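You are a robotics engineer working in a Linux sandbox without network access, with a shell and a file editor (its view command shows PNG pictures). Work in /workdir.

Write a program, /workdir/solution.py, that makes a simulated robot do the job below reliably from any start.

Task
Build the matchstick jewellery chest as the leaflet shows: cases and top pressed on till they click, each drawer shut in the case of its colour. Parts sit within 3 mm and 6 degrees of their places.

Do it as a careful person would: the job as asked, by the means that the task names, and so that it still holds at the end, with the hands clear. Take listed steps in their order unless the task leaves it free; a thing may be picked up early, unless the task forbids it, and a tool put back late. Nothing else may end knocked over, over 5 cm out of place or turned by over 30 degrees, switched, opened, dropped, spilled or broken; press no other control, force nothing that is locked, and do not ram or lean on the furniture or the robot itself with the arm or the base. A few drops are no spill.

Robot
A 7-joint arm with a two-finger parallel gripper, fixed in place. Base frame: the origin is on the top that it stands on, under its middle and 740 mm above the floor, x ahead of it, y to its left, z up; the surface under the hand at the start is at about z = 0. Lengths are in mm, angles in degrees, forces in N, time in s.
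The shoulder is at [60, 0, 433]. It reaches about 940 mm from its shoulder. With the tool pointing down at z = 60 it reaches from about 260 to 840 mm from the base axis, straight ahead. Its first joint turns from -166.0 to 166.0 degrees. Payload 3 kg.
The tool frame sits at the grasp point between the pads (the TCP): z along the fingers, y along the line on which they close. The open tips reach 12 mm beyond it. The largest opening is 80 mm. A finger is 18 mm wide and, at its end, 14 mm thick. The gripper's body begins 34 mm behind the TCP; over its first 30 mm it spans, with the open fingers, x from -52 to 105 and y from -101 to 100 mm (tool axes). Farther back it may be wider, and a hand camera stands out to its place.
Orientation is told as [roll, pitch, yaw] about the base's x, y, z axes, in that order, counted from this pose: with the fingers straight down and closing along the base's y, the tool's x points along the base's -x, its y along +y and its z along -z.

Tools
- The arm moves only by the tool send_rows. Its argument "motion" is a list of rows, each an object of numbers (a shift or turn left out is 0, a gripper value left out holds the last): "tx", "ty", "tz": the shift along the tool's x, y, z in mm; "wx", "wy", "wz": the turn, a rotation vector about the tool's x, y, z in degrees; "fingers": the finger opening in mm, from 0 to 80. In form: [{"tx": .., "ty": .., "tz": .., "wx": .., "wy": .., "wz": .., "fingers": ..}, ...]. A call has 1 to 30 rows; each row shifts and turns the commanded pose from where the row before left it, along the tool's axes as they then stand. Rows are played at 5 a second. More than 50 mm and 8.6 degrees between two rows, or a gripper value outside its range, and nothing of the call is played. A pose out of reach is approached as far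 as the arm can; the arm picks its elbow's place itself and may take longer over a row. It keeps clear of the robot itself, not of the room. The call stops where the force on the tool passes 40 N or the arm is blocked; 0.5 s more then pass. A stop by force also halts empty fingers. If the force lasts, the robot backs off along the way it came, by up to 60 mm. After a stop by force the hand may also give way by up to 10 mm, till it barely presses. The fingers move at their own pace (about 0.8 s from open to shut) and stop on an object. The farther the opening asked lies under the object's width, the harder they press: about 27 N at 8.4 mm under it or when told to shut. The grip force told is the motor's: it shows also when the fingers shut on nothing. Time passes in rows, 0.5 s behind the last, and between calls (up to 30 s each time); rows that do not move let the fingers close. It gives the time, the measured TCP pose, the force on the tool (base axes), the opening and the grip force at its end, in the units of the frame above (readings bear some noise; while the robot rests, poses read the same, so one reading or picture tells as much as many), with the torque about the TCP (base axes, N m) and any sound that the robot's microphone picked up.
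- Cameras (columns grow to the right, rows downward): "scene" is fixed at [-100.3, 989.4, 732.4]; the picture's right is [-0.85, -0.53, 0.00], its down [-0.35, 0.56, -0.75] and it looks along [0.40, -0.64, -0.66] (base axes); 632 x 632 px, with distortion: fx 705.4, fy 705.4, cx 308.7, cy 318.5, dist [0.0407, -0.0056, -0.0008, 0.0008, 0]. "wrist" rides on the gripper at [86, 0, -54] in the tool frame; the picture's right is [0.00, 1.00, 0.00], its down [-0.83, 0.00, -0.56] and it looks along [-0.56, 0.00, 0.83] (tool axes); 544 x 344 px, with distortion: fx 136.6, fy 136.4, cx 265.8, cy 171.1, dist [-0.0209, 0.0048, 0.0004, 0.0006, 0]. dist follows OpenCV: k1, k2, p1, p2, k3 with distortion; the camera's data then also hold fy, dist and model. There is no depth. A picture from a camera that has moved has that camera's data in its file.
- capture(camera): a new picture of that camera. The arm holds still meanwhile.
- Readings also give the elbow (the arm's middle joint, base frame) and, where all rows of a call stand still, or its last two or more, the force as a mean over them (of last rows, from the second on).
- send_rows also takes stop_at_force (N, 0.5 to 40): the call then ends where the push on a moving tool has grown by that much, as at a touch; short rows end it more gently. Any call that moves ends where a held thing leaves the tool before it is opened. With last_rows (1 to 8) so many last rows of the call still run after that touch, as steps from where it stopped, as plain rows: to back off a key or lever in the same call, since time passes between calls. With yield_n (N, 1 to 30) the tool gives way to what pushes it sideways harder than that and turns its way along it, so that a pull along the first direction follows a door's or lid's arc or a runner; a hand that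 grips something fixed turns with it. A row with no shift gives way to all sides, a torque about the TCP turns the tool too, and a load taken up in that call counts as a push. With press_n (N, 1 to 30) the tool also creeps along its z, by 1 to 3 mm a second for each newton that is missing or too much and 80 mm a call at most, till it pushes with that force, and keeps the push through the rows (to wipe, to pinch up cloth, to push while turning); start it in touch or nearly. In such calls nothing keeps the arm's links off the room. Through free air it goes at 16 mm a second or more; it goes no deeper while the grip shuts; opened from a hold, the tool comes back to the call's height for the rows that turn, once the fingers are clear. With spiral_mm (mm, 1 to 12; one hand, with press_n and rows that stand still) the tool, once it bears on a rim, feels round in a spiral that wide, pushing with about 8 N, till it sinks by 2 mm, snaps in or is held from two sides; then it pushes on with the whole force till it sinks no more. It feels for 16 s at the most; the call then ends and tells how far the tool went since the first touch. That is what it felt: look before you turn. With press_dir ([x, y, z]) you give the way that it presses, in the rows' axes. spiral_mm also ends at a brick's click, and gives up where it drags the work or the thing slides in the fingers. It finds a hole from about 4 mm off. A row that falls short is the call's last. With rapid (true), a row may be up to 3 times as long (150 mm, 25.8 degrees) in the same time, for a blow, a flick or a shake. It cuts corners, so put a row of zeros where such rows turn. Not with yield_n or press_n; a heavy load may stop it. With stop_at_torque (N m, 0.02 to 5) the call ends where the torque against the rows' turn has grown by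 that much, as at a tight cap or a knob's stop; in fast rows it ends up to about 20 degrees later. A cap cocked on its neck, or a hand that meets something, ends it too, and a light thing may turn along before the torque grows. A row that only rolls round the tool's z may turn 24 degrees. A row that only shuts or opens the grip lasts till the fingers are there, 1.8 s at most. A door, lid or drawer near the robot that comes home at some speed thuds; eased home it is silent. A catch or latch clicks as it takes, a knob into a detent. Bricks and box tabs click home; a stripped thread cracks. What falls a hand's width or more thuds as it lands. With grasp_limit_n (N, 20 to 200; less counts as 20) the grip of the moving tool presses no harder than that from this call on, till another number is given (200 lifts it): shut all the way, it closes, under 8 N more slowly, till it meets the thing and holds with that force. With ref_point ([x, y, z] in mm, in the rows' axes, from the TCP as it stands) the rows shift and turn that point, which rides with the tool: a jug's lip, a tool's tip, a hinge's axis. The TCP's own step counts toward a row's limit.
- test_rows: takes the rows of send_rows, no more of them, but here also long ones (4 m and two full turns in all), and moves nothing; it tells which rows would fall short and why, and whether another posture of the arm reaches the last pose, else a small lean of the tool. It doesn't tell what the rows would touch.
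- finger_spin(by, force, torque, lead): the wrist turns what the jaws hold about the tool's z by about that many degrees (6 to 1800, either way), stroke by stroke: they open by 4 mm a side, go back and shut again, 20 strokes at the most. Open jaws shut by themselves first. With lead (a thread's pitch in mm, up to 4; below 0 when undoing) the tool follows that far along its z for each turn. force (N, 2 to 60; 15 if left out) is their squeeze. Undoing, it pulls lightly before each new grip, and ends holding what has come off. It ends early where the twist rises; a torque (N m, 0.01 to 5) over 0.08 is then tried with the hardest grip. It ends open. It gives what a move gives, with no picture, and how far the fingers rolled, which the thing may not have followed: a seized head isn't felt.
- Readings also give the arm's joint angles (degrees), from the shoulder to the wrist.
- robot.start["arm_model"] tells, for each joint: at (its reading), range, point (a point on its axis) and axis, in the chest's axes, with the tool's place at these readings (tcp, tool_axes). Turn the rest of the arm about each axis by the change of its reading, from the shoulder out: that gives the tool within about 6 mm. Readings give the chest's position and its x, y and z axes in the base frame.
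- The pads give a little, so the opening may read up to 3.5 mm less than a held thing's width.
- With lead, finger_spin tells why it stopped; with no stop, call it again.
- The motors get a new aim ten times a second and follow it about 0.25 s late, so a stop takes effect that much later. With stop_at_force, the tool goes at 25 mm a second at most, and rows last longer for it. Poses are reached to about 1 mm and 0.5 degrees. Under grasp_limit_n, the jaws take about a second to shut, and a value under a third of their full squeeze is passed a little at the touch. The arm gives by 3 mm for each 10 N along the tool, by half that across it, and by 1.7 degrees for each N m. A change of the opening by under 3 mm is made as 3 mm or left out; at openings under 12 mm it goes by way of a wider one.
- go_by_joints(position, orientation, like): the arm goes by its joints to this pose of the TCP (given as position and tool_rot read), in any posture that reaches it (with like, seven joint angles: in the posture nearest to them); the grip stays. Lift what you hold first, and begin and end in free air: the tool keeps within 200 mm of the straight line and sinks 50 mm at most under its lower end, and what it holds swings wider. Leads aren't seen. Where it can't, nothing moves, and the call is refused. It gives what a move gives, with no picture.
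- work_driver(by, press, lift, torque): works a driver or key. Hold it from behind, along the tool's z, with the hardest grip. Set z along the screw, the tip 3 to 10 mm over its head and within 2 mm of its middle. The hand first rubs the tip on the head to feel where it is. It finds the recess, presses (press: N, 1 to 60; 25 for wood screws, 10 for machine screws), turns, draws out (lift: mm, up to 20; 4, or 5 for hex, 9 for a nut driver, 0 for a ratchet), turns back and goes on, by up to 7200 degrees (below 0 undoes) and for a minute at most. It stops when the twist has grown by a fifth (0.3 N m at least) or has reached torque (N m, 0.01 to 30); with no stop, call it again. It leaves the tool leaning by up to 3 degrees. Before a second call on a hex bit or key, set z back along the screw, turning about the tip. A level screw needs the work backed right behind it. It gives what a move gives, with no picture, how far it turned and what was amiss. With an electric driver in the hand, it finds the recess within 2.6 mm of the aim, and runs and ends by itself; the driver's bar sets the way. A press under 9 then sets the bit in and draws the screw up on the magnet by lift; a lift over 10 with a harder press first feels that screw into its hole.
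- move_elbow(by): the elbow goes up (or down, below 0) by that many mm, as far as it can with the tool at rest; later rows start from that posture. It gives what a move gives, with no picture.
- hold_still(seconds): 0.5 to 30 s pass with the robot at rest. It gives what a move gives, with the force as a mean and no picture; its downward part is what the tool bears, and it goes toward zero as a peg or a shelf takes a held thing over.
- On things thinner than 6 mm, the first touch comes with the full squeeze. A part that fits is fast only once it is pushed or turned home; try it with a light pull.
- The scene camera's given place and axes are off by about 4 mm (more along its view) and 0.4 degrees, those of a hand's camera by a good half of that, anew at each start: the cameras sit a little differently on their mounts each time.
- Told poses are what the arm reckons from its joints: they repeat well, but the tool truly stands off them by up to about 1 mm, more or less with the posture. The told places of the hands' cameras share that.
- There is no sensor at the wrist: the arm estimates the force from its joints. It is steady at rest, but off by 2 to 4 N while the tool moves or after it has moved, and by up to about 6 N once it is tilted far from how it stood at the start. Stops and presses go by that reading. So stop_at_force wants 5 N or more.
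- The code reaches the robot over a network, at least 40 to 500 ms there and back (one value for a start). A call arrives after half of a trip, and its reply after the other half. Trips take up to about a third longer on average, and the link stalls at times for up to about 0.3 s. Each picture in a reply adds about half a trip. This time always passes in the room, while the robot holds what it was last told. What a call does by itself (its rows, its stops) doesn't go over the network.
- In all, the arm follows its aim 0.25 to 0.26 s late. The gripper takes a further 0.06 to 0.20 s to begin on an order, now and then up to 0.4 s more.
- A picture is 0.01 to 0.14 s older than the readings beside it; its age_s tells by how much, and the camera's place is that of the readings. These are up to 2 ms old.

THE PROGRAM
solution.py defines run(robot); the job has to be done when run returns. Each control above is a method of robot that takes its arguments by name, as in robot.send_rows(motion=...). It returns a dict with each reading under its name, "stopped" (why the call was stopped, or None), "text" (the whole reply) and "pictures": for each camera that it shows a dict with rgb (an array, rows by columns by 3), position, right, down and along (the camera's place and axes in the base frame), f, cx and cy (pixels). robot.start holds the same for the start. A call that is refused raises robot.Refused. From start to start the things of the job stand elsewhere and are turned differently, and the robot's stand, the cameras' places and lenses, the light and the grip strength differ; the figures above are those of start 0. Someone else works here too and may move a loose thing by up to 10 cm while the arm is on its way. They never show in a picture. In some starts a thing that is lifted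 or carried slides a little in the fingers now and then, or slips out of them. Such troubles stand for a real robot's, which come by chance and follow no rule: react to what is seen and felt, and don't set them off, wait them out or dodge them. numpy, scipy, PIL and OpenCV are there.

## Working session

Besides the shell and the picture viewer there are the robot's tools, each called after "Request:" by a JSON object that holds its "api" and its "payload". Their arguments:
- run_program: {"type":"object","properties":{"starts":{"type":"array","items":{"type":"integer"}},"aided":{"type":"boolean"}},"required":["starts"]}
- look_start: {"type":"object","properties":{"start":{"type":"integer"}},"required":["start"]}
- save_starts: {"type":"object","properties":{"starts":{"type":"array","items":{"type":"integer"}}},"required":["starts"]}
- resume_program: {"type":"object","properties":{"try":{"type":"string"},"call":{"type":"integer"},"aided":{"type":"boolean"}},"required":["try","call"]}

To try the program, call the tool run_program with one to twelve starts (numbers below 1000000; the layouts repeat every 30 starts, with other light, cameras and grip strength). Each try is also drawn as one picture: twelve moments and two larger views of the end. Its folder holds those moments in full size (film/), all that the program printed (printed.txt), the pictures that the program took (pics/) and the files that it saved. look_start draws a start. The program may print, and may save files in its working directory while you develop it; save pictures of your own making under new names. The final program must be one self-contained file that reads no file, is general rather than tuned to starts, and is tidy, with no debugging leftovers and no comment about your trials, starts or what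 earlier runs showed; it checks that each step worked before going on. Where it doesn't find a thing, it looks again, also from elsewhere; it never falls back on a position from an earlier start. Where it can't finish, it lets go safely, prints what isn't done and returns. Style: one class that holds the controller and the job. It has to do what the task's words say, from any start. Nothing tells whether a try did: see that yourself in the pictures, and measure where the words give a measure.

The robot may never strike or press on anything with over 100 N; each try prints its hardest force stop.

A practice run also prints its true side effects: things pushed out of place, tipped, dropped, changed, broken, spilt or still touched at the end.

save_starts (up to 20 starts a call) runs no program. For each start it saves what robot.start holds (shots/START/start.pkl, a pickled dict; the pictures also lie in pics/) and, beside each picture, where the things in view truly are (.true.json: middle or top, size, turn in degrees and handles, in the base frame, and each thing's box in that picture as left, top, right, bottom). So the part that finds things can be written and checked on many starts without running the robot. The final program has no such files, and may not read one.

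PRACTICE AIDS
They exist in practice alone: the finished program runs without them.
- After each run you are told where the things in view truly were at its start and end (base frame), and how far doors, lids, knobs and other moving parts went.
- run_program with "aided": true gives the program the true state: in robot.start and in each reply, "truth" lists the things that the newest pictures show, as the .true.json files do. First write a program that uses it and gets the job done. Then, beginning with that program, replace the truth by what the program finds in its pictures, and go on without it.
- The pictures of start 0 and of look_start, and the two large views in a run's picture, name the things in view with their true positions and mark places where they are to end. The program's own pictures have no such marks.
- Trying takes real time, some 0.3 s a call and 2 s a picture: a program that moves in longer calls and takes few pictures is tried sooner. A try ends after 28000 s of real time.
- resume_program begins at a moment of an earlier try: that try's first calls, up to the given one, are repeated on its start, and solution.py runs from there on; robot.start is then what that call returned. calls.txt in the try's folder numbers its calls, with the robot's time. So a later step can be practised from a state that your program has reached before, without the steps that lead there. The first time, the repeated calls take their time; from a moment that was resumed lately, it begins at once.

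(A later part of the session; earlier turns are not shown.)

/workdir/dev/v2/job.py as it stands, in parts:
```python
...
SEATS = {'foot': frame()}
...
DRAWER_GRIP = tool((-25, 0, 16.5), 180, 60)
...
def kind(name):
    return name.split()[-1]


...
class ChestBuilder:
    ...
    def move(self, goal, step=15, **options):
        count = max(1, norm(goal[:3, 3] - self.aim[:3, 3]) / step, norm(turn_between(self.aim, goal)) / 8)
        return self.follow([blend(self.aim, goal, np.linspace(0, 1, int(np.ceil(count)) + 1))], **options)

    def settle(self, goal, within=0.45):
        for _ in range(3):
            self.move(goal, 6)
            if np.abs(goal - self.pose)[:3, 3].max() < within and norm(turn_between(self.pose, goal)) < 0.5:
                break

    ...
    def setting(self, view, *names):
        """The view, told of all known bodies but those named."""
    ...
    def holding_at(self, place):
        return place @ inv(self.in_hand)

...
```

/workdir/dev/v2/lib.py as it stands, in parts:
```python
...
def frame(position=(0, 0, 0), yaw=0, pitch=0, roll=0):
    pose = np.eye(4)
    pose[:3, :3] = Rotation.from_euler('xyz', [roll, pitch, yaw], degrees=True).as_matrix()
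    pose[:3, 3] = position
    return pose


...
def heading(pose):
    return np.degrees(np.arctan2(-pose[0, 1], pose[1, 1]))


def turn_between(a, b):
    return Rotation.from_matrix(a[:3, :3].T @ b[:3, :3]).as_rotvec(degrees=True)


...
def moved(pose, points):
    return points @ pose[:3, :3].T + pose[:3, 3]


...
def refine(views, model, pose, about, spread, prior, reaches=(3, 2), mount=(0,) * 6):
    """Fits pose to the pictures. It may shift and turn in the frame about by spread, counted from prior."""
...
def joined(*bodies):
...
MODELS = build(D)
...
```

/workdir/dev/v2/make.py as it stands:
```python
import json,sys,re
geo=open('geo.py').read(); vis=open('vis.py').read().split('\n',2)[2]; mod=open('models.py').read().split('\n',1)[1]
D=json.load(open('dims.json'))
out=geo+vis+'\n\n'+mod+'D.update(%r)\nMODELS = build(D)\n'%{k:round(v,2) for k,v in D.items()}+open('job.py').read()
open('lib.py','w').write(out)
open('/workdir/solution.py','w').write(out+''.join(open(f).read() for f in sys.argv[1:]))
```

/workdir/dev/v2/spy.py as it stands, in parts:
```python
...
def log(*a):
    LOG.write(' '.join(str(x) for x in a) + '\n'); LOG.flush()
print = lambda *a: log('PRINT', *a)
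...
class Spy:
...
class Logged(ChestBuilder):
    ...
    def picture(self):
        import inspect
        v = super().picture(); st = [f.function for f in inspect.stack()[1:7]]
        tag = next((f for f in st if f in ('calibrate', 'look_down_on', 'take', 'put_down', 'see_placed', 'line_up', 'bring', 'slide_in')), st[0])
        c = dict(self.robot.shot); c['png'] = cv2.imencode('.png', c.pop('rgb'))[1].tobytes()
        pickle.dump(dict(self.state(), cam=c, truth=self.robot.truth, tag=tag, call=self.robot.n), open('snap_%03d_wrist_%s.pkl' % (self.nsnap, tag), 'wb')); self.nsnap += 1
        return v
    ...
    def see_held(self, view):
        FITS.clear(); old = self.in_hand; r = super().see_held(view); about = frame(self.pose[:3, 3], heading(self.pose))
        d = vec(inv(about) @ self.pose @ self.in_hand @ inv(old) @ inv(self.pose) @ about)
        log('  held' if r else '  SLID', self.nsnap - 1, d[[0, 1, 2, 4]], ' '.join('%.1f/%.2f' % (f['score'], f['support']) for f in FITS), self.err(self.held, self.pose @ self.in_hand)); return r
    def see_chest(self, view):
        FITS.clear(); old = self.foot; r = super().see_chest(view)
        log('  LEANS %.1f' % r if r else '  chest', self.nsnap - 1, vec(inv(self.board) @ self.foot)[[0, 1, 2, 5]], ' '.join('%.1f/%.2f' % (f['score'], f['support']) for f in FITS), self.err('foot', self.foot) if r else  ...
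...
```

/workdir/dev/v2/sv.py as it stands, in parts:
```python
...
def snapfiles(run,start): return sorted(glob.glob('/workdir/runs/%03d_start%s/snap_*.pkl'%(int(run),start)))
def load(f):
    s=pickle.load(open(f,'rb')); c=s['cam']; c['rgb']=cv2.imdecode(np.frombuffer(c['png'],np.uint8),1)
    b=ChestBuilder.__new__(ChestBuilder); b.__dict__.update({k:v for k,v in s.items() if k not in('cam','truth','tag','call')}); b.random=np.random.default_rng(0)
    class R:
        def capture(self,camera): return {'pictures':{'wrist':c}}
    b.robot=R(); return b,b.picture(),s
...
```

Request:
{"api": "run_program", "payload": {"starts": [6], "aided": true}}

```text
start 6: the program ran to its end; ended at 2871 s after 2020 calls; force stops 0; side effects: none; picture: runs/025_start6/film.png
truly, at the start (base frame, mm): red little drawer middle [328.0, 180.0, 36.0], turned -90.0 degrees; green little drawer middle [228.0, 280.0, 36.0], turned -90.0 degrees; blue little drawer middle [228.0, 180.0, 36.0], turned -90.0 degrees; yellow little drawer middle [328.0, 280.0, 36.0], turned -90.0 degrees; little mirror middle [429.0, 425.0, 60.0], turned -90.0 degrees; ring cone middle [425.0, 175.0, 45.0], turned -90.0 degrees; ring cone middle [425.0, 120.0, 45.0], turned -90.0 degrees; red drawer case middle [237.0, 705.0, 44.0], turned -90.0 degrees; green drawer case middle [367.0, 585.0, 44.0], turned -90.0 degrees; blue drawer case middle [237.0, 585.0, 44.0], turned -90.0 degrees; yellow drawer case middle [367.0, 705.0, 44.0], turned -90.0 degrees; chest top middle [425.0, 265.0, 40.0], turned -90.0 degrees; chest foot middle [287.0, 425.0, 36.0], turned -90.0 degrees
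truly, at the end (base frame, mm): red little drawer middle [279.0, 425.0, 58.0], turned -90.0 degrees; green little drawer middle [279.0, 425.0, 88.0], turned -90.0 degrees; blue little drawer middle [215.0, 576.0, 36.0], turned -90.0 degrees; little mirror middle [429.0, 425.0, 60.0], turned -90.0 degrees; ring cone middle [288.0, 696.0, 45.0], turned -16.0 degrees; ring cone middle [222.0, 655.0, 45.0], turned 74.0 degrees; red drawer case middle [287.0, 425.0, 58.0], turned -90.0 degrees; green drawer case middle [287.0, 425.0, 88.0], turned -90.0 degrees; blue drawer case middle [287.0, 425.0, 118.0], turned -90.0 degrees; yellow drawer case middle [287.0, 425.0, 148.0], turned -90.0 degrees; chest top middle [287.0, 425.0, 174.0], turned -90.0 degrees; chest foot middle [287.0, 425.0, 36.0], turned -90.0 degrees; drawer work board middle [317.0, 425.0, 19.0], turned -90.0 degrees; jewellery chest leaflet middle [593.0, 424.0, 133.0], turned -90.0 degrees
```

```bash
cd /workdir; wc -l runs/025_start6/log.txt; head -110 runs/025_start6/log.txt | cut -c1-200
```

```text
581 runs/025_start6/log.txt
mount [1.44, -0.65, -2.41, -0.23, 0.04, 0.17] board [288.5 424.5  27. ] -0.06 err [ 1.5 -0.5 -0. ] a-0 t0/0
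  FOUND 6 yellow case [ 78.1 280.8   0.1   0.    0.   -2.6] BAD [-0.1  0.2  0. ] a-3 t0/0 2s
  missing 6 ['mirror', 'right cone'] 2s
  FOUND 7 right cone [140.6  25.   -0.    0.    0.  130.8] BAD [  3.8 274.3  -0.5] a0 t0/0 1s
  missing 7 ['mirror'] 1s
  missing 8 ['mirror'] 0s
  missing 9 ['mirror'] 0s
  missing 10 ['mirror'] 0s
  missing 11 ['mirror'] 0s
  missing 12 ['mirror'] 0s
take red case [ 0.  0. 21.] [  0.    0.    0.  120.8] #44 t74
 hover 13 red case 1.34/0.54 err [ 1.9 -0.1 -0.1] a-0 t0/0 lost mirror
  missing 13 ['mirror'] 0s
  held 14 [ 0.1 -0.4  0.1  0.4] 38.3/0.58 39.5/0.60 err [ 2.2 -0.3  0.2] a-0 t0/0
  chest 14 [-0.   0.1 -0.1  0.2] 19.4/0.43 20.7/0.45 
  held 15 [-0.2 -0.1 -0.1  0.4] 39.2/0.59 40.3/0.60 err [ 2.1 -0.3  0.2] a-0 t0/0
  chest 15 [-0.7  0.3 -0.2 -0.2] 19.2/0.44 20.0/0.44 
  pushed True [ 0.4  0.3 -0.1] 6N
  chest 16 [-0.1  0.6  0.1 -0.3] 52.9/0.51 56.0/0.53 
PLACED red case 16 [ 0.3  0.  -0.5  0.   0.3 -0.1] 0.59 err [2.4 0.1 0.2] a-0 t0/0 #68 t108
take green case [ 0.  0. 21.] [  0.3   0.    0.  107. ] #68 t108
 hover 17 green case 1.31/0.47 err [ 2.2 -0.5 -0.3] a0 t0/0 lost mirror
  missing 17 ['mirror'] 0s
  held 18 [ 0.  -0.2  0.3  0.6] 41.8/0.62 42.3/0.63 err [ 2.4 -0.3 -0.6] a-0 t0/0
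  chest 18 [-0.3  0.8  0.2 -0.2] 34.3/0.49 36.6/0.52 
  held 19 [-0.3  0.  -0.   0.1] 40.7/0.61 40.8/0.61 err [ 1.9  0.2 -0.3] a-0 t0/1
  chest 19 [-0.3  0.8  0.2 -0.3] 36.3/0.50 38.5/0.52 
  pushed True [-0.1  0.4 -0.2] 4N
  chest 20 [-0.3  0.6 -0.1 -0.3] 57.0/0.50 61.7/0.53 
PLACED green case 20 [ 0.1  0.  -0.6 -0.1  0.4 -0.1] 0.64 err [2.3 0.1 0.1] a-0 t0/0 #92 t139
take blue case [ 0.  0. 21.] [  0.2   0.    0.  117.9] #92 t139
 hover 21 blue case 1.39/0.59 err [ 2.3 -0.1 -0.3] a-0 t0/0 lost mirror
  missing 21 ['mirror'] 0s
  held 22 [-0.4 -0.3  0.1  0.5] 43.2/0.63 45.5/0.66 err [ 1.9  0.2 -0.5] a-0 t1/0
  chest 22 [-0.4  0.5 -0.  -0.4] 40.0/0.47 40.6/0.48 
  held 23 [-0.1 -0.1  0.   0.4] 43.7/0.64 44.5/0.65 err [ 1.7 -0.5  0. ] a1 t0/1
  chest 23 [-0.4  0.4  0.1 -0.2] 48.9/0.53 47.9/0.54 
  pushed True [-0.   0.3 -0.2] 2N
  chest 24 [-0.1  0.5 -0.  -0.3] 73.0/0.56 73.2/0.56 
PLACED blue case 24 [ 0.1  0.  -0.3 -0.1  0.2 -0.1] 0.65 err [1.5 0.  0.1] a-0 t0/0 #119 t174
take yellow case [ 0. -0. 21.] [ -2.6   0.    0.  114.1] #119 t174
 hover 25 yellow case 1.45/0.62 err [ 1.7 -0.2  0. ] a0 t0/0 lost mirror
  missing 25 ['mirror'] 0s
  held 26 [ 0.3 -0.1  0.3  0.3] 44.6/0.65 44.8/0.65 err [ 2.4  0.4 -0.1] a-0 t1/1
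  chest 26 [ 0.2  0.8  0.1 -0.3] 56.9/0.57 57.8/0.57 
  held 27 [-0.4 -0.4 -0.  -0. ] 44.2/0.65 45.1/0.66 err [ 2.1  0.  -0.1] a-0 t0/0
  chest 27 [-0.   0.6  0.3 -0.3] 62.3/0.58 63.9/0.59 
  pushed True [-0.1  0.1  0.3] 1N
  chest 28 [ 0.3  0.7  0.2 -0.3] 84.3/0.58 85.0/0.58 
PLACED yellow case 28 [-0.2  0.  -0.  -0.1  0.3 -0. ] 0.68 err [2.  0.3 0.3] a-0 t0/0 #147 t214
take top [ 0.  0. 15.] [90.3  0.   0.   9.4] #147 t214
 hover 29 top 1.27/0.53 err [ 1.2  0.1 -0.6] a-0 t0/0 lost mirror
  missing 29 ['mirror'] 0s
  held 30 [ 0.1 -0.6 -0.   0.6] 29.6/0.47 30.6/0.48 err [0.9 0.3 0.2] a-0 t1/0
  chest 30 [ 0.   0.4  0.3 -0.4] 38.7/0.51 42.3/0.54 
  held 31 [ 0.4 -0.3  0.2  0.1] 28.2/0.46 28.4/0.46 err [1.4 0.3 0.1] a0 t0/0
  chest 31 [ 0.   0.6  0.1 -0.4] 47.0/0.63 47.2/0.63 
  pushed False [0.6 1.  1.6] 8N
  pushed True [0.4 1.1 0.2] 16N
  chest 32 [-0.2  0.6  0.3 -0.6] 63.6/0.53 64.4/0.54 
PLACED top 32 [-0.  -0.2  0.3 -0.5 -0.1 -0.1] 0.50 err [ 1.3  0.2 -0. ] a0 t0/0 #176 t254
take red drawer [-2.  0. 15.] [ 0.   0.   0.  78.4] #176 t254
 hover 33 red drawer 1.29/0.59 err [ 1.4 -0.6  0.7] a-0 t0/0 lost mirror
  missing 33 ['mirror'] 0s
  held 34 [ 0.5 -0.5  0.1 -0.2] 30.1/0.52 30.5/0.52 err [ 1.3 -0.8  0.4] a-0 t0/0
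  missing 34 ['mirror'] 1s
take red drawer [-25.    0.   16.5] [180.   60.    0.   40.8] #193 t285
 hover 35 red drawer 1.50/0.78 err [ 0.8 -0.8  0.6] a-0 t0/0 lost mirror
  missing 35 ['mirror'] 0s
  held 36 [-0.   0.6 -0.  -0. ] 39.1/0.74 39.2/0.74 err [ 0.  -0.8  0.7] a0 t0/0
  chest 36 [-0.8  0.2  0.4 -0.4] 112.5/0.62 113.9/0.62 
  held 37 [-0.1  0.4  0.   0. ] 39.8/0.75 39.8/0.75 err [ 0.6 -0.8 -0.1] a0 t0/0
  chest 37 [-0.4  0.2  0.1 -0.5] 90.5/0.57 93.1/0.58 
  held 38 [-0.2 -0.1  0.1  0. ] 31.0/0.76 31.2/0.76 err [ 0.7 -0.4  0.5] a0 t0/0
  chest 38 [-0.3  0.   0.3 -0.4] 98.1/0.58 98.5/0.58 
  held 39 [ 0.  -0.2 -0.  -0. ] 26.5/0.75 26.5/0.75 err [ 0.5 -0.4  0.3] a0 t0/0
  chest 39 [-0.4  0.1  0.3 -0.4] 138.3/0.61 139.3/0.62 
  chest 40 [-0.2 -0.1  0.2 -0.4] 99.8/0.54 100.6/0.54 
PLACED red drawer 40 [-7.7 -0.  -0.   0.  -0.  -0. ] 0.29 err [ 1.4 -0.6  0.1] a-0 t0/0 #223 t344
  chest 41 [-0.2  0.1  0.2 -0.2] 105.8/0.56 106.7/0.56 
PLACED red drawer 41 [-7.5  0.  -0.1  0.  -0.1 -0. ] 0.21 err [ 1.4 -0.4  0. ] a-0 t0/0 #230 t357
  chest 42 [-0.2  0.3  0.1 -0.2] 100.8/0.54 101.6/0.54 
PLACED red drawer 42 [-1.2 -0.  -0.  -0.  -0.  -0. ] 0.37 err [ 1.4 -0.1 -0. ] a-0 t0/0 #237 t371
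take green drawer [-2.   0.  16.4] [180.   10.    0.   71.2] #237 t371
 hover 43 green drawer 1.44/0.70 err [ 1.1 -0.4  0.9] a-0 t0/0 lost mirror
  missing 43 ['mirror'] 0s
  held 44 [-0.1  0.8 -0.1  0.1] 22.0/0.51 21.6/0.50 err [ 1.4 -0.5  0.7] a-0 t0/0
  missing 44 ['mirror'] 0s
take green drawer [-25.    0.   16.5] [180.   60.    0.   40.8] #254 t405
 hover 45 green drawer 1.47/0.74 err [ 1.1 -0.9  0.6] a-0 t0/0 lost mirror
  missing 45 ['mirror'] 0s
  held 46 [-0.   0.6 -0.  -0. ] 39.9/0.75 40.0/0.75 err [ 0.3 -0.4  0.4] a-0 t0/0
  chest 46 [-0.2  0.2  0.4 -0.3] 86.7/0.46 91.3/0.48 
  held 47 [-0.1  0.1  0.1  0.1] 40.0/0.75 39.9/0.75 err [ 0.8 -0.9  0. ] a-0 t0/0
  chest 47 [-0.3  0.1  0.3 -0.2] 83.7/0.45 85.7/0.45 
  held 48 [-0.1  0.  -0.  -0. ] 30.9/0.76 32.0/0.79 err [ 0.1 -0.9  0.8] a-0 t0/0
  chest 48 [-0.3 -0.   0.3 -0.2] 94.3/0.45 94.6/0.45 
  held 49 [ 0.2 -0.2  0.   0. ] 25.7/0.74 26.1/0.75 err [ 0.7 -0.7  0.4] a-0 t0/0
  chest 49 [-0.   0.2  0.4 -0.3] 114.9/0.46 114.2/0.46 
  chest 50 [-0.1  0.4  0.1 -0.2] 98.6/0.43 101.6/0.44 
PLACED green drawer 50 [-1.5 -0.2 -0.   0.  -0.  -0. ] 0.45 err [ 1.6 -0.1  0. ] a-0 t0/0 #287 t457
take blue drawer [-2.   0.  17.9] [ 0. 30. -0. 78.] #287 t457
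 hover 51 blue drawer 1.37/0.70 err [ 1.2 -0.3  0.7] a-0 t0/0 lost mirror
  missing 51 ['mirror'] 0s
  held 52 [-0.2 -0.5 -0.1  0. ] 40.0/0.61 40.3/0.62 err [ 1.  -0.2 -0.4] a0 t0/0
  missing 52 ['mirror'] 0s
take blue drawer [-25.    0.   16.5] [180.   60.    0.   40.8] #308 t498
 hover 53 blue drawer 1.48/0.75 err [ 0.5 -0.4  0.6] a0 t0/0 lost mirror
  missing 53 ['mirror'] 0s
  held 54 [-0.1  0.9 -0.  -0.1] 38.1/0.72 40.6/0.75 err [ 0.4 -0.6  0.6] a-0 t0/1
```

```bash
cd /workdir; sed -n 111,200p runs/025_start6/log.txt | grep -v missing | cut -c1-200; echo ...; grep -E "PRINT|^take (mirror|left|right)|PLACED|END|Error" runs/025_start6/log.txt | tail -60 | cut -c1-150 | awk '!s[$1$2$3$4$5$6]++'
```

```text
  chest 54 [ 0.3  0.4 -0.1 -0. ] 66.0/0.48 66.8/0.48 
  held 55 [ 0.1 -0.3  0.   0. ] 38.6/0.73 42.5/0.70 err [ 0.1 -0.  -0.2] a-0 t0/1
  chest 55 [-0.   0.2  0.  -0.3] 72.0/0.49 72.8/0.49 
  held 56 [0.1 0.3 0.  0. ] 31.5/0.76 31.5/0.76 err [ 0.9  0.1 -0.1] a-0 t0/0
  chest 56 [ 2.1  0.3  0.4 -0.1] 67.2/0.46 72.8/0.49 
  SLID 57 [ 0.9 -0.2 -0.8 12.7] 16.3/0.51 30.0/0.71 30.2/0.72 err [ 1.  -0.3 -0.3] a-0 t13/12
  chest 57 [ 0.6  2.2  0.5 -0.1] 3.3/0.17 5.5/0.18 
  held 58 [-0.   0.  -0.1 -0. ] 40.5/0.69 40.6/0.69 err [ 0.9 -0.7 -0.8] a-0 t13/12
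  LEANS 3.3 58 [ 0.6  2.2  0.5 -0.1] -3.1/0.13 7.1/0.19 BAD [ 3.1  1.7 -4.6] a-1 t0/6
  held 59 [0.  0.  0.1 0. ] 44.9/0.75 45.3/0.76 err [ 0.6 -0.1  0.2] a-0 t0/1
  chest 59 [-1.1  3.3 -0.5  0.4] 12.7/0.20 13.8/0.20 
  held 60 [ 0.   0.3  0.  -0. ] 33.9/0.73 34.2/0.74 err [ 0.9 -0.9 -0. ] a0 t0/1
  LEANS 0.2 60 [-1.1  3.3 -0.5  0.4] 15.6/0.21 22.4/0.23 BAD [ 1.5  2.8 -5.5] a-1 t0/6
  held 61 [ 0.2 -0.4  0.2  0.2] 29.1/0.71 30.4/0.73 err [ 1.  -0.1 -0.4] a0 t1/1
  LEANS 1.7 61 [-1.1  3.3 -0.5  0.4] -3.4/0.14 2.6/0.16 BAD [-0.5  1.8 -8.5] a0 t0/11
  held 62 [-0.1  0.2  0.2  0.2] 45.0/0.75 45.9/0.76 err [ 0.3 -0.3  0.1] a-0 t1/1
  LEANS 1.5 62 [-1.1  3.3 -0.5  0.4] 2.9/0.16 6.5/0.17 BAD [ 0.5  2.8 -4.5] a0 t0/6
  held 63 [ 0.2 -0.2  0.2  0.2] 44.3/0.74 44.9/0.75 err [ 0.9 -0.7  0.1] a0 t0/1
  chest 63 [-0.7  3.2  0.   0.3] 11.7/0.19 15.4/0.21 
  held 64 [-0.   0.2  0.1  0.1] 33.9/0.73 34.2/0.74 err [ 0.7 -0.7 -0.1] a0 t0/1
  LEANS 1.5 64 [-0.7  3.2  0.   0.3] 17.1/0.21 28.3/0.25 BAD [ 0.8  2.7 -4. ] a0 t0/6
  held 65 [-0.1 -0.1  0.1  0.1] 44.6/0.74 44.8/0.75 err [ 0.6 -0.8 -0.2] a0 t0/1
  chest 65 [-1.4  4.1 -0.5 -0.2] 2.9/0.16 5.5/0.17 
  held 66 [-0.   0.1 -0.2 -0.2] 45.0/0.75 45.5/0.76 err [ 1.1 -0.2 -0.4] a-0 t0/0
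  LEANS 1.7 66 [-1.4  4.1 -0.5 -0.2] 9.3/0.18 13.4/0.20 BAD [ 0.1  3.6 -4.5] a-0 t0/6
  held 67 [ 0.   0.  -0.1 -0. ] 45.6/0.76 45.8/0.76 err [ 1.1 -0.2 -0.5] a-0 t0/0
  chest 67 [-0.9  2.7  0.1 -0.1] 11.3/0.19 14.6/0.21 
  held 68 [ 0.  -0.3  0.1  0.1] 33.6/0.73 34.0/0.74 err [ 0.4 -0.2  0.2] a-0 t0/0
  LEANS 1.4 68 [-0.9  2.7  0.1 -0.1] 11.2/0.19 24.6/0.24 BAD [ 0.6  2.2 -3.9] a-0 t0/6
  held 69 [0.1 0.1 0.  0. ] 45.5/0.76 45.6/0.76 err [ 0.2 -0.3 -0.2] a-0 t0/0
  LEANS 1.9 69 [-0.9  2.7  0.1 -0.1] -1.2/0.15 4.9/0.17 BAD [ 0.6  2.2 -3.9] a-0 t0/6
  held 70 [-0.   0.   0.1  0.1] 44.8/0.75 45.0/0.75 err [ 0.6 -0.8 -0.1] a-0 t0/0
  chest 70 [-0.6  2.8 -0.1  0.3] 14.5/0.21 17.5/0.22 
PRINT the blue drawer does not go into its case
  held 71 [-0.4  0.   0.   0. ] 45.0/0.75 45.2/0.75 err [ 1.  -0.7  0. ] a-0 t0/0
take blue drawer [-25.    0.   16.5] [180.   60.    0.   40.8] #364 t612
 hover 72 blue drawer 1.48/0.75 err [ 0.8 -0.7  0.6] a0 t0/0 lost mirror
  held 73 [-0.2  0.8 -0.  -0.1] 37.1/0.71 37.0/0.71 err [0.2 0.1 0.1] a-1 t0/0
  LEANS 3.7 73 [-0.6  2.8 -0.1  0.3] -2.1/0.14 14.1/0.22 BAD [ 0.9  2.4 -4.1] a0 t0/6
  held 74 [-0.2 -0.2 -0.  -0. ] 39.1/0.74 39.0/0.74 err [ 1.  -0.7 -0.1] a-0 t0/0
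  LEANS 2.9 74 [-0.6  2.8 -0.1  0.3] 0.5/0.15 11.6/0.21 BAD [ 0.9  2.4 -4.1] a0 t0/6
  held 75 [-0. -0.  0.  0.] 38.1/0.73 38.3/0.73 err [ 1.  -0.8 -0.2] a0 t0/0
  LEANS 3.5 75 [-0.6  2.8 -0.1  0.3] -0.6/0.15 15.6/0.23 BAD [ 0.9  2.4 -4.1] a0 t0/6
  held 76 [ 0.  0.  0. -0.] 38.1/0.73 39.5/0.75 err [ 0.9 -0.8 -0.1] a0 t0/0
  LEANS 3.2 76 [-0.6  2.8 -0.1  0.3] -1.2/0.14 15.2/0.22 BAD [ 0.9  2.4 -4.1] a0 t0/6
  held 77 [-0.1 -0.  -0.  -0.1] 38.5/0.73 38.3/0.73 err [ 1.  -0.7 -0.1] a0 t0/0
  LEANS 2.2 77 [-0.6  2.8 -0.1  0.3] -1.0/0.15 14.3/0.22 BAD [ 0.9  2.4 -4.1] a0 t0/6
PRINT the blue drawer cannot be lined up with its seat
  held 78 [-0.3  0.3  0.1  0.1] 38.7/0.73 38.8/0.73 err [ 0.4 -0.7 -0.5] a-0 t0/0
take blue drawer [-25.    0.   16.5] [180.   60.    0.   40.8] #393 t657
 hover 79 blue drawer 1.48/0.75 err [ 0.4 -0.4  0.6] a-0 t0/0 lost mirror
  held 80 [-0.2  0.9  0.3  0.3] 38.7/0.73 39.6/0.75 err [ 0.3 -0.9 -0.1] a0 t0/0
  LEANS 3.6 80 [-0.6  2.8 -0.1  0.3] 9.0/0.20 19.9/0.25 BAD [ 0.9  2.4 -4.1] a0 t0/6
  held 81 [-0.2 -0.1  0.  -0. ] 39.3/0.74 39.5/0.75 err [ 1.2 -0.4  0.4] a0 t0/0
  LEANS 2.7 81 [-0.6  2.8 -0.1  0.3] -0.1/0.15 13.0/0.21 BAD [ 0.9  2.4 -4.1] a0 t0/6
  held 82 [0.1 0.2 0.  0. ] 39.7/0.75 40.9/0.75 err [ 0.3 -0.9  0.4] a0 t0/0
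  LEANS 3.8 82 [-0.6  2.8 -0.1  0.3] -0.0/0.15 14.3/0.22 BAD [ 0.9  2.4 -4.1] a0 t0/6
  held 83 [-0.  -0.2  0.1  0.1] 39.5/0.75 39.8/0.75 err [0.7 0.  0.2] a0 t0/0
  LEANS 3.2 83 [-0.6  2.8 -0.1  0.3] -1.8/0.14 12.7/0.21 BAD [ 0.9  2.4 -4.1] a0 t0/6
  held 84 [-0.1 -0.   0.1  0. ] 39.4/0.74 39.7/0.75 err [0.7 0.  0.3] a0 t0/0
  LEANS 3.5 84 [-0.6  2.8 -0.1  0.3] -2.4/0.14 13.2/0.22 BAD [ 0.9  2.4 -4.1] a0 t0/6
PRINT the blue drawer cannot be lined up with its seat
  held 85 [ 0.4 -0.3 -0.  -0.1] 40.8/0.77 41.0/0.77 err [ 1.  -0.7  0.8] a0 t0/0
take blue drawer [-25.    0.   16.5] [180.   60.    0.   40.8] #424 t704
 hover 86 blue drawer 1.47/0.76 err [ 1.1 -0.4  0.5] a0 t0/0 lost mirror
  held 87 [ 0.2  0.4  0.  -0. ] 38.9/0.74 38.9/0.74 err [ 0.9 -0.2  0. ] a0 t0/0
  LEANS 3.7 87 [-0.6  2.8 -0.1  0.3] -1.6/0.14 19.4/0.25 BAD [ 0.9  2.4 -4.1] a0 t0/6
  held 88 [-0.1  0.2  0.   0. ] 39.1/0.74 39.2/0.74 err [1.  0.1 0.3] a-1 t0/0
  LEANS 2.7 88 [-0.6  2.8 -0.1  0.3] -0.8/0.15 12.0/0.21 BAD [ 0.9  2.4 -4.1] a0 t0/6
  held 89 [-0.1 -0.   0.  -0. ] 39.0/0.74 42.9/0.70 err [1.1 0.  0.4] a-0 t0/0
  LEANS 3.0 89 [-0.6  2.8 -0.1  0.3] -1.7/0.14 8.7/0.19 BAD [ 0.9  2.4 -4.1] a0 t0/6
  held 90 [-0.  0.  0. -0.] 39.3/0.74 39.2/0.74 err [1.1 0.  0.4] a-0 t0/0
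  LEANS 3.5 90 [-0.6  2.8 -0.1  0.3] -1.3/0.14 9.7/0.20 BAD [ 0.9  2.4 -4.1] a0 t0/6
  held 91 [ 0.1  0.   0.  -0. ] 39.3/0.74 39.3/0.74 err [1.1 0.  0.4] a-0 t0/0
  LEANS 2.6 91 [-0.6  2.8 -0.1  0.3] -1.2/0.14 11.3/0.21 BAD [ 0.9  2.4 -4.1] a0 t0/6
PRINT the blue drawer cannot be lined up with its seat
  held 92 [-0.1  0.   0.1  0.1] 39.3/0.74 39.5/0.75 err [ 0.7 -0.2  0.2] a-0 t0/0
take blue drawer [-25.    0.   16.5] [180.   60.    0.   40.8] #453 t748
 hover 93 blue drawer 1.48/0.76 err [ 0.6 -0.6  0.6] a-0 t0/0 lost mirror
  held 94 [-0.   0.5  0.   0.1] 38.1/0.72 38.1/0.72 err [ 0.4 -0.6  0.5] a-1 t0/0
  LEANS 3.7 94 [-0.6  2.8 -0.1  0.3] -3.9/0.13 21.3/0.26 BAD [ 0.9  2.4 -4.1] a0 t0/6
  held 95 [-0.2  0.5  0.1  0.1] 39.2/0.74 39.2/0.74 err [ 0.6 -0.8  0.5] a-1 t0/0
...
take left cone [-1.5  0.  18. ] [150.   40.    0.   18.6] #1172 t1776
PRINT no way to take the left cone
take right cone [-1.5  0.  18. ] [100.8  40.    0.    3.7] #1371 t2039
take right cone [-1.5  0.  17.4] [95.5 20.   0.   5.3] #1375 t2046
take right cone [-1.5 -0.  18. ] [108.6  40.    0.    1.6] #1379 t2051
END cpu 332
```

```bash
cd /workdir/dev/v2; export OMP_NUM_THREADS=1; python sv.py 25 6 "[47,48,55,56,57,58]" 2 3.5 1 "(160,20,380,230)"
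```

```text
(no output)
```

View /workdir/tmp/a.png

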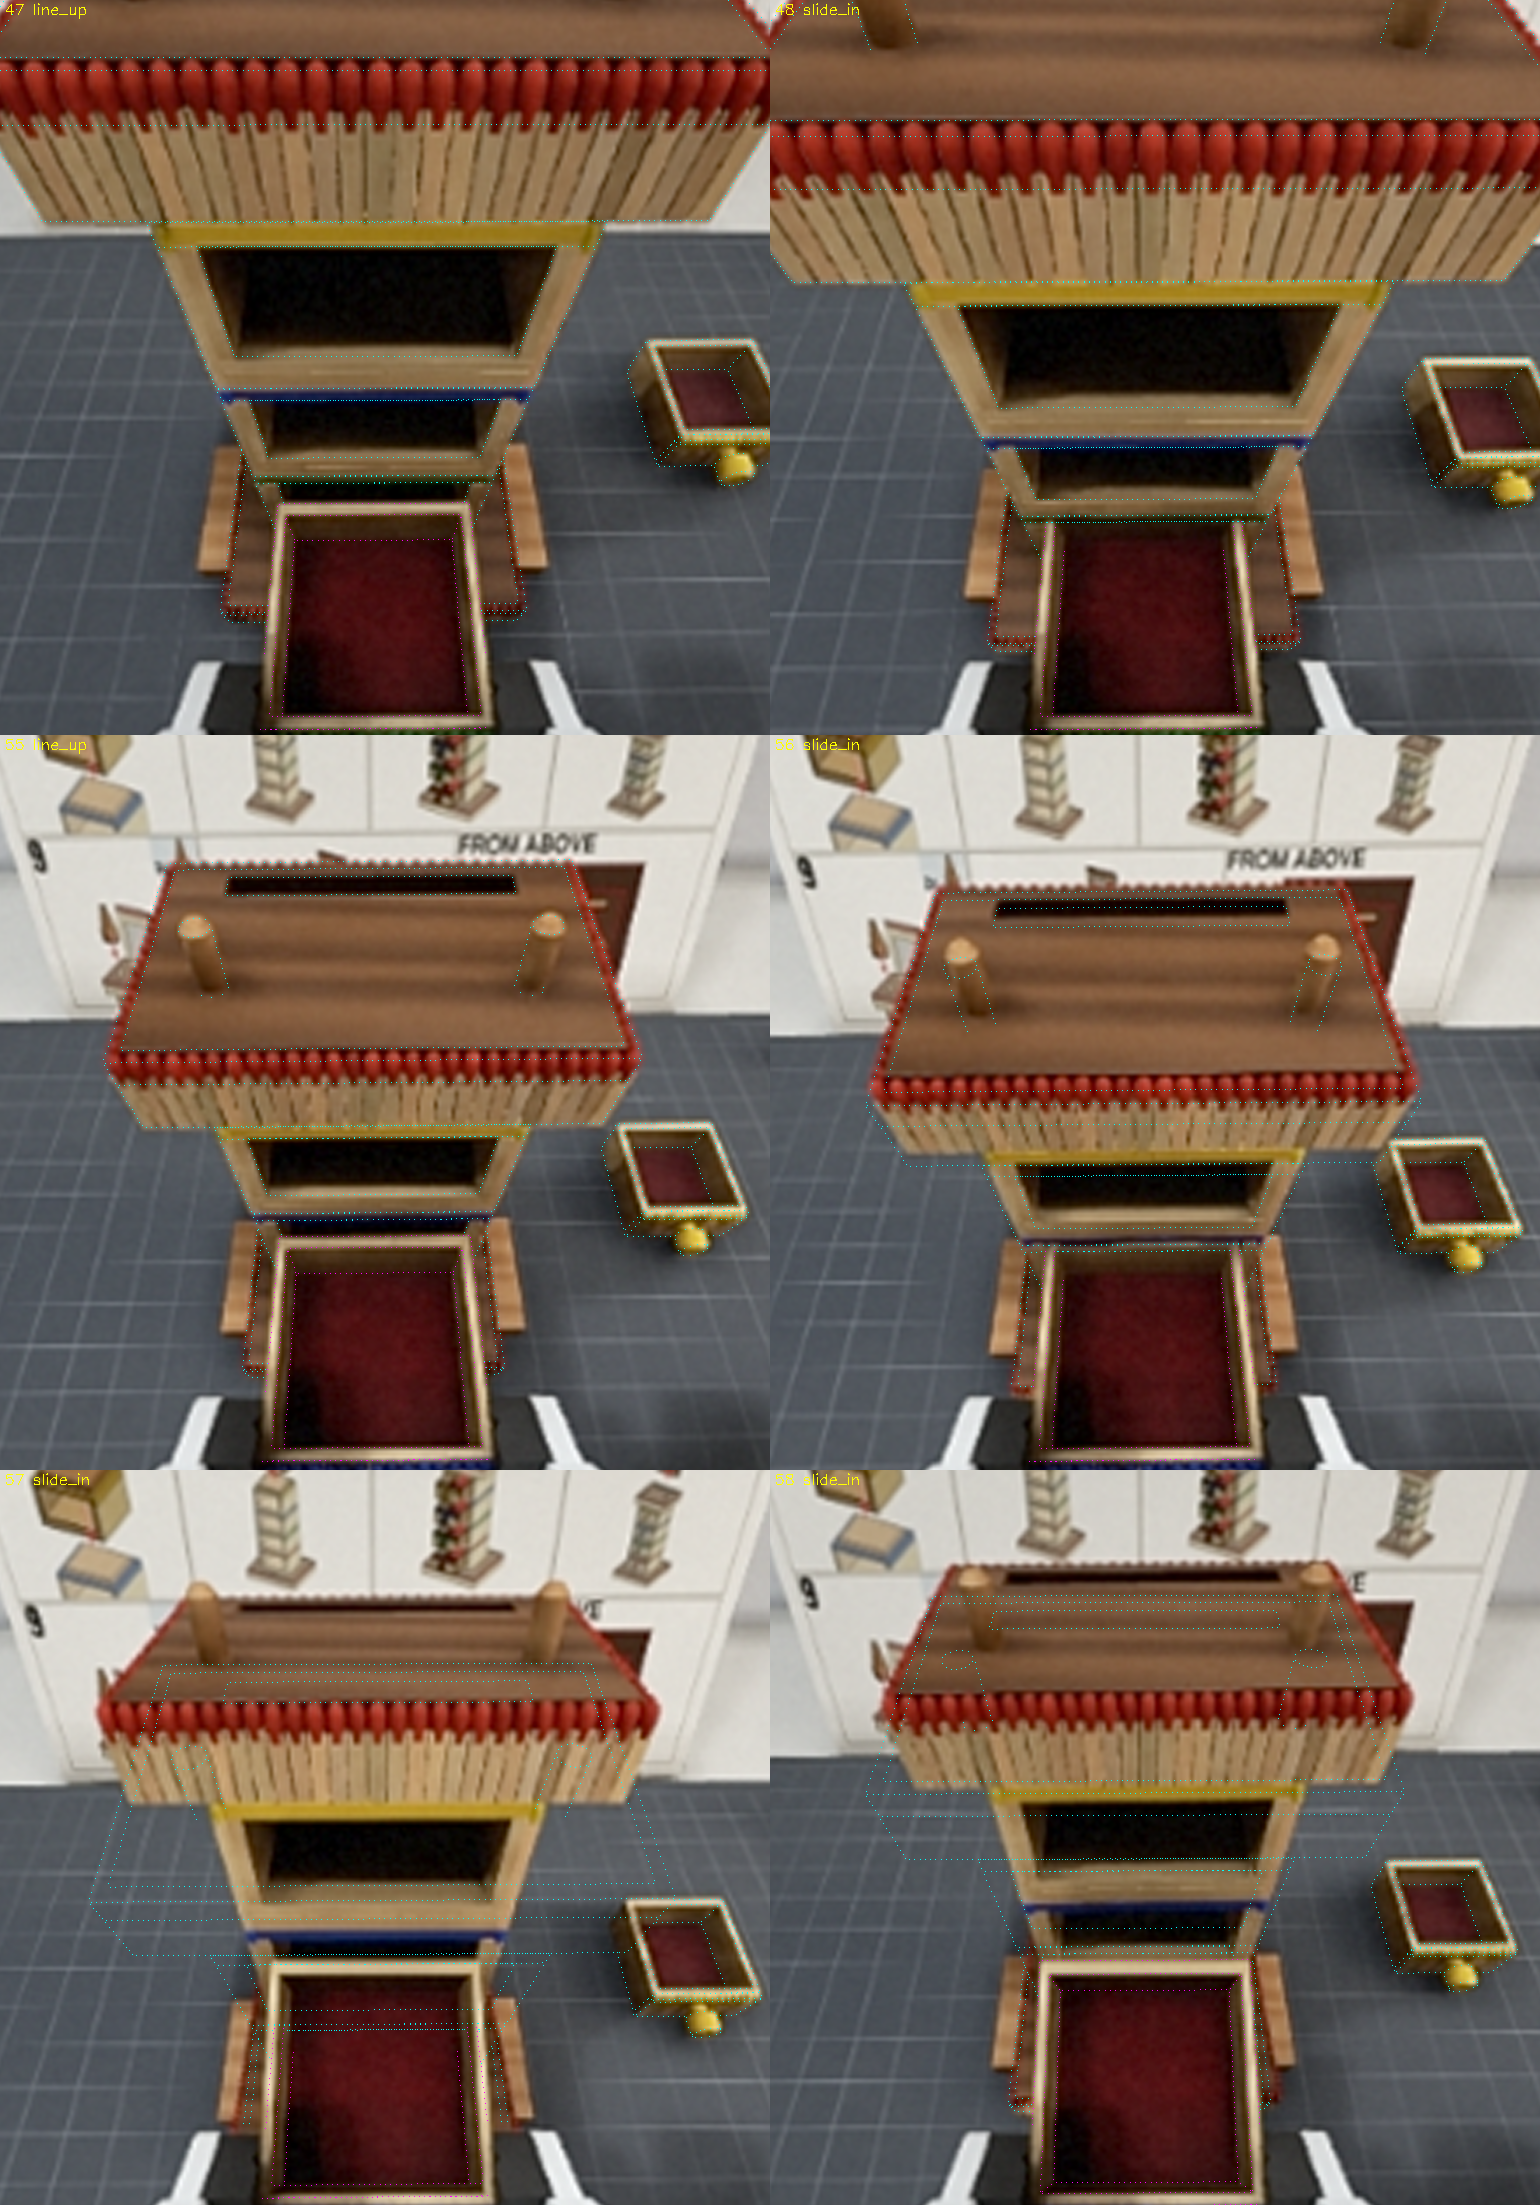

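```bash
cd /workdir/dev/v2; export OMP_NUM_THREADS=1; python sv.py 25 6 "[47,48,55,56]" 2 9 0 "(225,135,310,190)"; cat > t13.py <<'E'
from sv import *
np.set_printoptions(suppress=True,precision=2,linewidth=200)
def vec(T): return np.r_[T[:3, 3], turn_between(np.eye(4), T)]
fs=snapfiles(sys.argv[1],sys.argv[2])
for k in eval(sys.argv[3]):
    b,v,s=load(fs[k]); n=b.held; w=b.setting(v,n); about=frame(b.pose[:3,3],heading(b.pose)); p=b.pose@b.in_hand
    print(k,'prior',vec(inv(b.foot@SEATS[n])@p), 'tool',vec(inv(b.foot@SEATS[n]@DRAWER_GRIP)@b.pose))
    for sp in ((0.8,.8,.3,.2,.4,.3),(2,.8,2,.5,3,.5),(3,.8,6,.2,8,.3)):
        f=refine([w],MODELS[n],p,about,sp,p,(4,3,2,2)); print('   ',vec(inv(b.foot@SEATS[n])@f['pose']),'%.1f'%f['score'],f['doubt'])
    t=[t for t in s['truth'] if t['name']==n.replace(' ',' little ')][0]; print('   ',t['centre'],t['tilt'],t.get('up'),[ (t['centre'],t['tilt']) for t in s['truth'] if t['name']=='chest top'])
E
python t13.py 25 6 "[37,47,54,55,56]"
```

```text
37 prior [-59.25   0.31   0.58  -0.01   0.09  -0.23] tool [-29.03  -1.03 -51.91  -0.21  -0.05   0.13]
    [-59.17  -0.05   0.6   -0.03   0.08  -0.2 ] 39.8 [0.11 0.15 0.25 0.2  0.32 0.22]
    [-59.18  -0.06   0.63  -0.1    0.12  -0.18] 39.8 [0.12 0.17 0.76 0.45 0.91 0.27]
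    [-59.18  -0.05   0.63  -0.03   0.13  -0.2 ] 39.8 [0.12 0.15 0.84 0.2  1.   0.22]
    [220.0, 426.0, 59.0] 0 None [([287.0, 425.0, 174.0], 0)]
47 prior [-59.65   0.18  -0.35  -0.14   0.33   0.01] tool [-30.21  -0.85 -51.19  -0.1   -0.28  -0.09]
    [-59.54   0.04  -0.26  -0.14   0.24   0.03] 40.0 [0.1  0.15 0.25 0.2  0.32 0.22]
    [-59.51   0.05  -0.22  -0.13   0.12   0.04] 40.1 [0.12 0.18 0.79 0.45 0.96 0.27]
    [-59.51   0.04  -0.21  -0.14   0.11   0.03] 39.9 [0.12 0.15 0.89 0.2  1.07 0.22]
    [220.0, 426.0, 88.0] 0 None [([287.0, 425.0, 174.0], 0)]
54 prior [-74.35  -0.08   7.51   0.09   0.2   -0.04] tool [-30.84   0.09 -68.27   0.01  -0.2    0.1 ]
    [-74.3   -0.91   7.45   0.08   0.25   0.03] 38.0 [0.1  0.15 0.25 0.2  0.33 0.22]
    [-74.32  -0.92   7.4    0.03   0.35   0.08] 38.2 [0.12 0.18 0.81 0.45 1.01 0.28]
    [-74.33  -0.91   7.4    0.08   0.36   0.03] 38.0 [0.13 0.15 0.91 0.2  1.14 0.22]
    [206.0, 425.0, 125.0] 1 None [([287.0, 425.0, 174.0], 0)]
55 prior [-58.74  -0.32   0.02   0.08   0.33  -0.18] tool [-29.46  -0.59 -51.09  -0.17  -0.27   0.21]
    [-58.8   -0.01   0.06   0.08   0.3   -0.1 ] 38.6 [0.1  0.15 0.25 0.2  0.33 0.22]
    [-58.8   -0.01   0.1    0.08   0.29  -0.05] 38.7 [0.12 0.18 0.79 0.45 0.98 0.27]
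    [-58.81  -0.01   0.11   0.08   0.31  -0.1 ] 38.6 [0.12 0.15 0.88 0.2  1.09 0.22]
    [222.0, 425.0, 118.0] 1 None [([287.0, 425.0, 174.0], 0)]
56 prior [-50.45   0.33   1.02   0.21  -0.25   0.15] tool [-24.74  -0.79 -44.36   0.12   0.28   0.2 ]
    [-50.53   0.03   1.04   0.22  -0.26   0.15] 31.5 [0.11 0.15 0.27 0.2  0.38 0.23]
    [-50.56   0.04   1.07   0.23  -0.19   0.14] 31.4 [0.14 0.18 0.84 0.46 1.57 0.29]
    [-50.47   0.04   1.06   0.22  -0.43   0.13] 31.5 [0.16 0.15 1.   0.2  1.9  0.23]
    [229.0, 425.0, 119.0] 0 None [([290.0, 425.0, 175.0], 1)]
```

View /workdir/tmp/a.png

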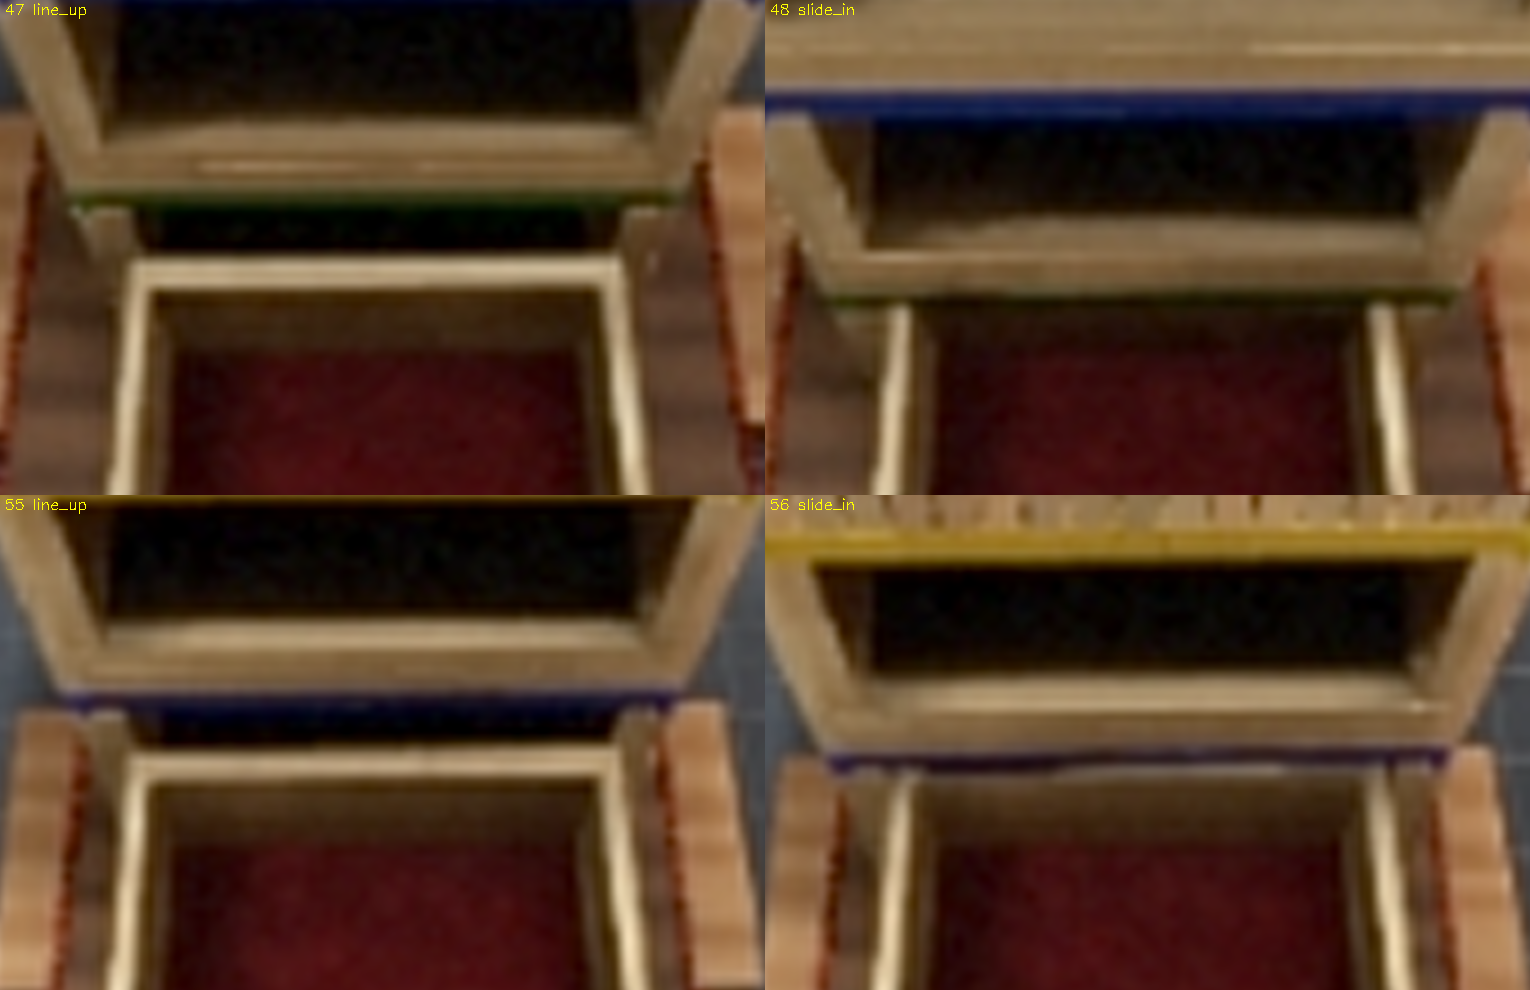

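```bash
cd /workdir/dev/v2; cat > mkres.py <<'E'
"""mkres.py RUN START K : writes res_state.py with the builder's state at snap K"""
import sys,glob,pickle,base64,zlib
f=sorted(glob.glob('/workdir/runs/%03d_start%s/snap_*.pkl'%(int(sys.argv[1]),sys.argv[2])))[int(sys.argv[3])]
s=pickle.load(open(f,'rb')); call=s.pop('call')
for k in ('cam','truth','tag','nsnap'): s.pop(k,None)
open('res_state.py','w').write('''
import base64, zlib
STATE = %r
def resumed(robot):
    b = Logged.__new__(Logged); b.__dict__.update(pickle.loads(zlib.decompress(base64.b64decode(STATE))))
    b.robot = Spy(robot); b.random = np.random.default_rng(0); b.robot.n = %d
    return b
'''%(base64.b64encode(zlib.compress(pickle.dumps(s))),call))
print(f,'call',call)
E
python mkres.py 25 6 55
cat > exp1.py <<'E'
def window(b, name, offsets):
    names = [n for n in b.built if kind(n) in ('foot', 'case', 'top')]
    model = joined(*((MODELS[n], SEATS[n]) for n in names))
    def tower():
        v = b.setting(b.picture(), *names)
        f = refine([v], model, b.foot, b.foot, (2, 2, 2, 2, 3, 2), b.foot, (8, 6, 4, 3, 2))
        return vec(inv(b.foot @ SEATS[name]) @ f['pose'] @ SEATS[name])
    for y, z in offsets:
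        b.settle(b.holding_at(b.foot @ SEATS[name] @ frame((-58, y, z))), 0.3)
        v = b.picture(); ChestBuilder.see_held(b, v); ChestBuilder.see_chest(b, v)
        t0 = tower(); f0 = b.force; seat = b.foot @ SEATS[name]
        b.settle(b.holding_at(seat @ frame((-56.5, y, z))), 0.3)
        out = []
        for x in (-53.5, -51, -48.5):
            b.move(b.holding_at(seat @ frame((x, y, z))), 1.5)
            d = inv(seat) @ b.pose @ b.in_hand
            out.append('%s p%.1f F%s' % (moved(d, np.array([26., 0, 0])), vec(d)[4], (b.force - f0).round()))
        log('y %.1f z %.1f' % (y, z), *out, 'TOWER', tower() - t0)
        b.move(b.holding_at(seat @ frame((-59, y, z))), 3)
def run(robot):
    b = resumed(robot)
    try:
        window(b, 'blue drawer', [(0, 0.4), (0, 1), (0, 1.6), (0, 2.2), (0, 2.8), (0, -0.2), (0, -0.8), (0.6, 1), (1.2, 1), (1.8, 1), (-0.6, 1), (-1.2, 1), (-1.8, 1)])
    except Exception: log(traceback.format_exc())
E
python make.py spy.py res_state.py exp1.py
```

```text
/workdir/runs/025_start6/snap_055_wrist_line_up.pkl call 324
```

Request:
{"api": "resume_program", "payload": {"try": "025_start6", "call": 324, "aided": true}}

```text
start 6: the program ran to its end; ended at 724 s after 150 calls; force stops 0; side effects: chest drawer blue is still touched; picture: runs/026_start6/film.png
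truly, at the start (base frame, mm): red little drawer middle [328.0, 180.0, 36.0], turned -90.0 degrees; green little drawer middle [228.0, 280.0, 36.0], turned -90.0 degrees; blue little drawer middle [228.0, 180.0, 36.0], turned -90.0 degrees; yellow little drawer middle [328.0, 280.0, 36.0], turned -90.0 degrees; little mirror middle [429.0, 425.0, 60.0], turned -90.0 degrees; ring cone middle [425.0, 175.0, 45.0], turned -90.0 degrees; ring cone middle [425.0, 120.0, 45.0], turned -90.0 degrees; red drawer case middle [237.0, 705.0, 44.0], turned -90.0 degrees; green drawer case middle [367.0, 585.0, 44.0], turned -90.0 degrees; blue drawer case middle [237.0, 585.0, 44.0], turned -90.0 degrees; yellow drawer case middle [367.0, 705.0, 44.0], turned -90.0 degrees; chest top middle [425.0, 265.0, 40.0], turned -90.0 degrees; chest foot middle [287.0, 425.0, 36.0], turned -90.0 degrees
truly, at the end (base frame, mm): red little drawer middle [278.0, 425.0, 58.0], turned -90.0 degrees; green little drawer middle [278.0, 425.0, 88.0], turned -90.0 degrees; blue little drawer middle [221.0, 423.0, 119.0], turned -90.0 degrees; yellow little drawer middle [328.0, 280.0, 36.0], turned -90.0 degrees; little mirror middle [429.0, 425.0, 60.0], turned -90.0 degrees; ring cone middle [425.0, 175.0, 45.0], turned -90.0 degrees; ring cone middle [425.0, 120.0, 45.0], turned -90.0 degrees; red drawer case middle [287.0, 425.0, 58.0], turned -90.0 degrees; green drawer case middle [287.0, 425.0, 88.0], turned -90.0 degrees; blue drawer case middle [287.0, 425.0, 118.0], turned -90.0 degrees; yellow drawer case middle [287.0, 425.0, 148.0], turned -90.0 degrees; chest top middle [287.0, 425.0, 174.0], turned -90.0 degrees; chest foot middle [287.0, 425.0, 36.0], turned -89.0 degrees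; drawer work board middle [317.0, 425.0, 19.0], turned -90.0 degrees; jewellery chest leaflet middle [593.0, 424.0, 133.0], turned -90.0 degrees
```

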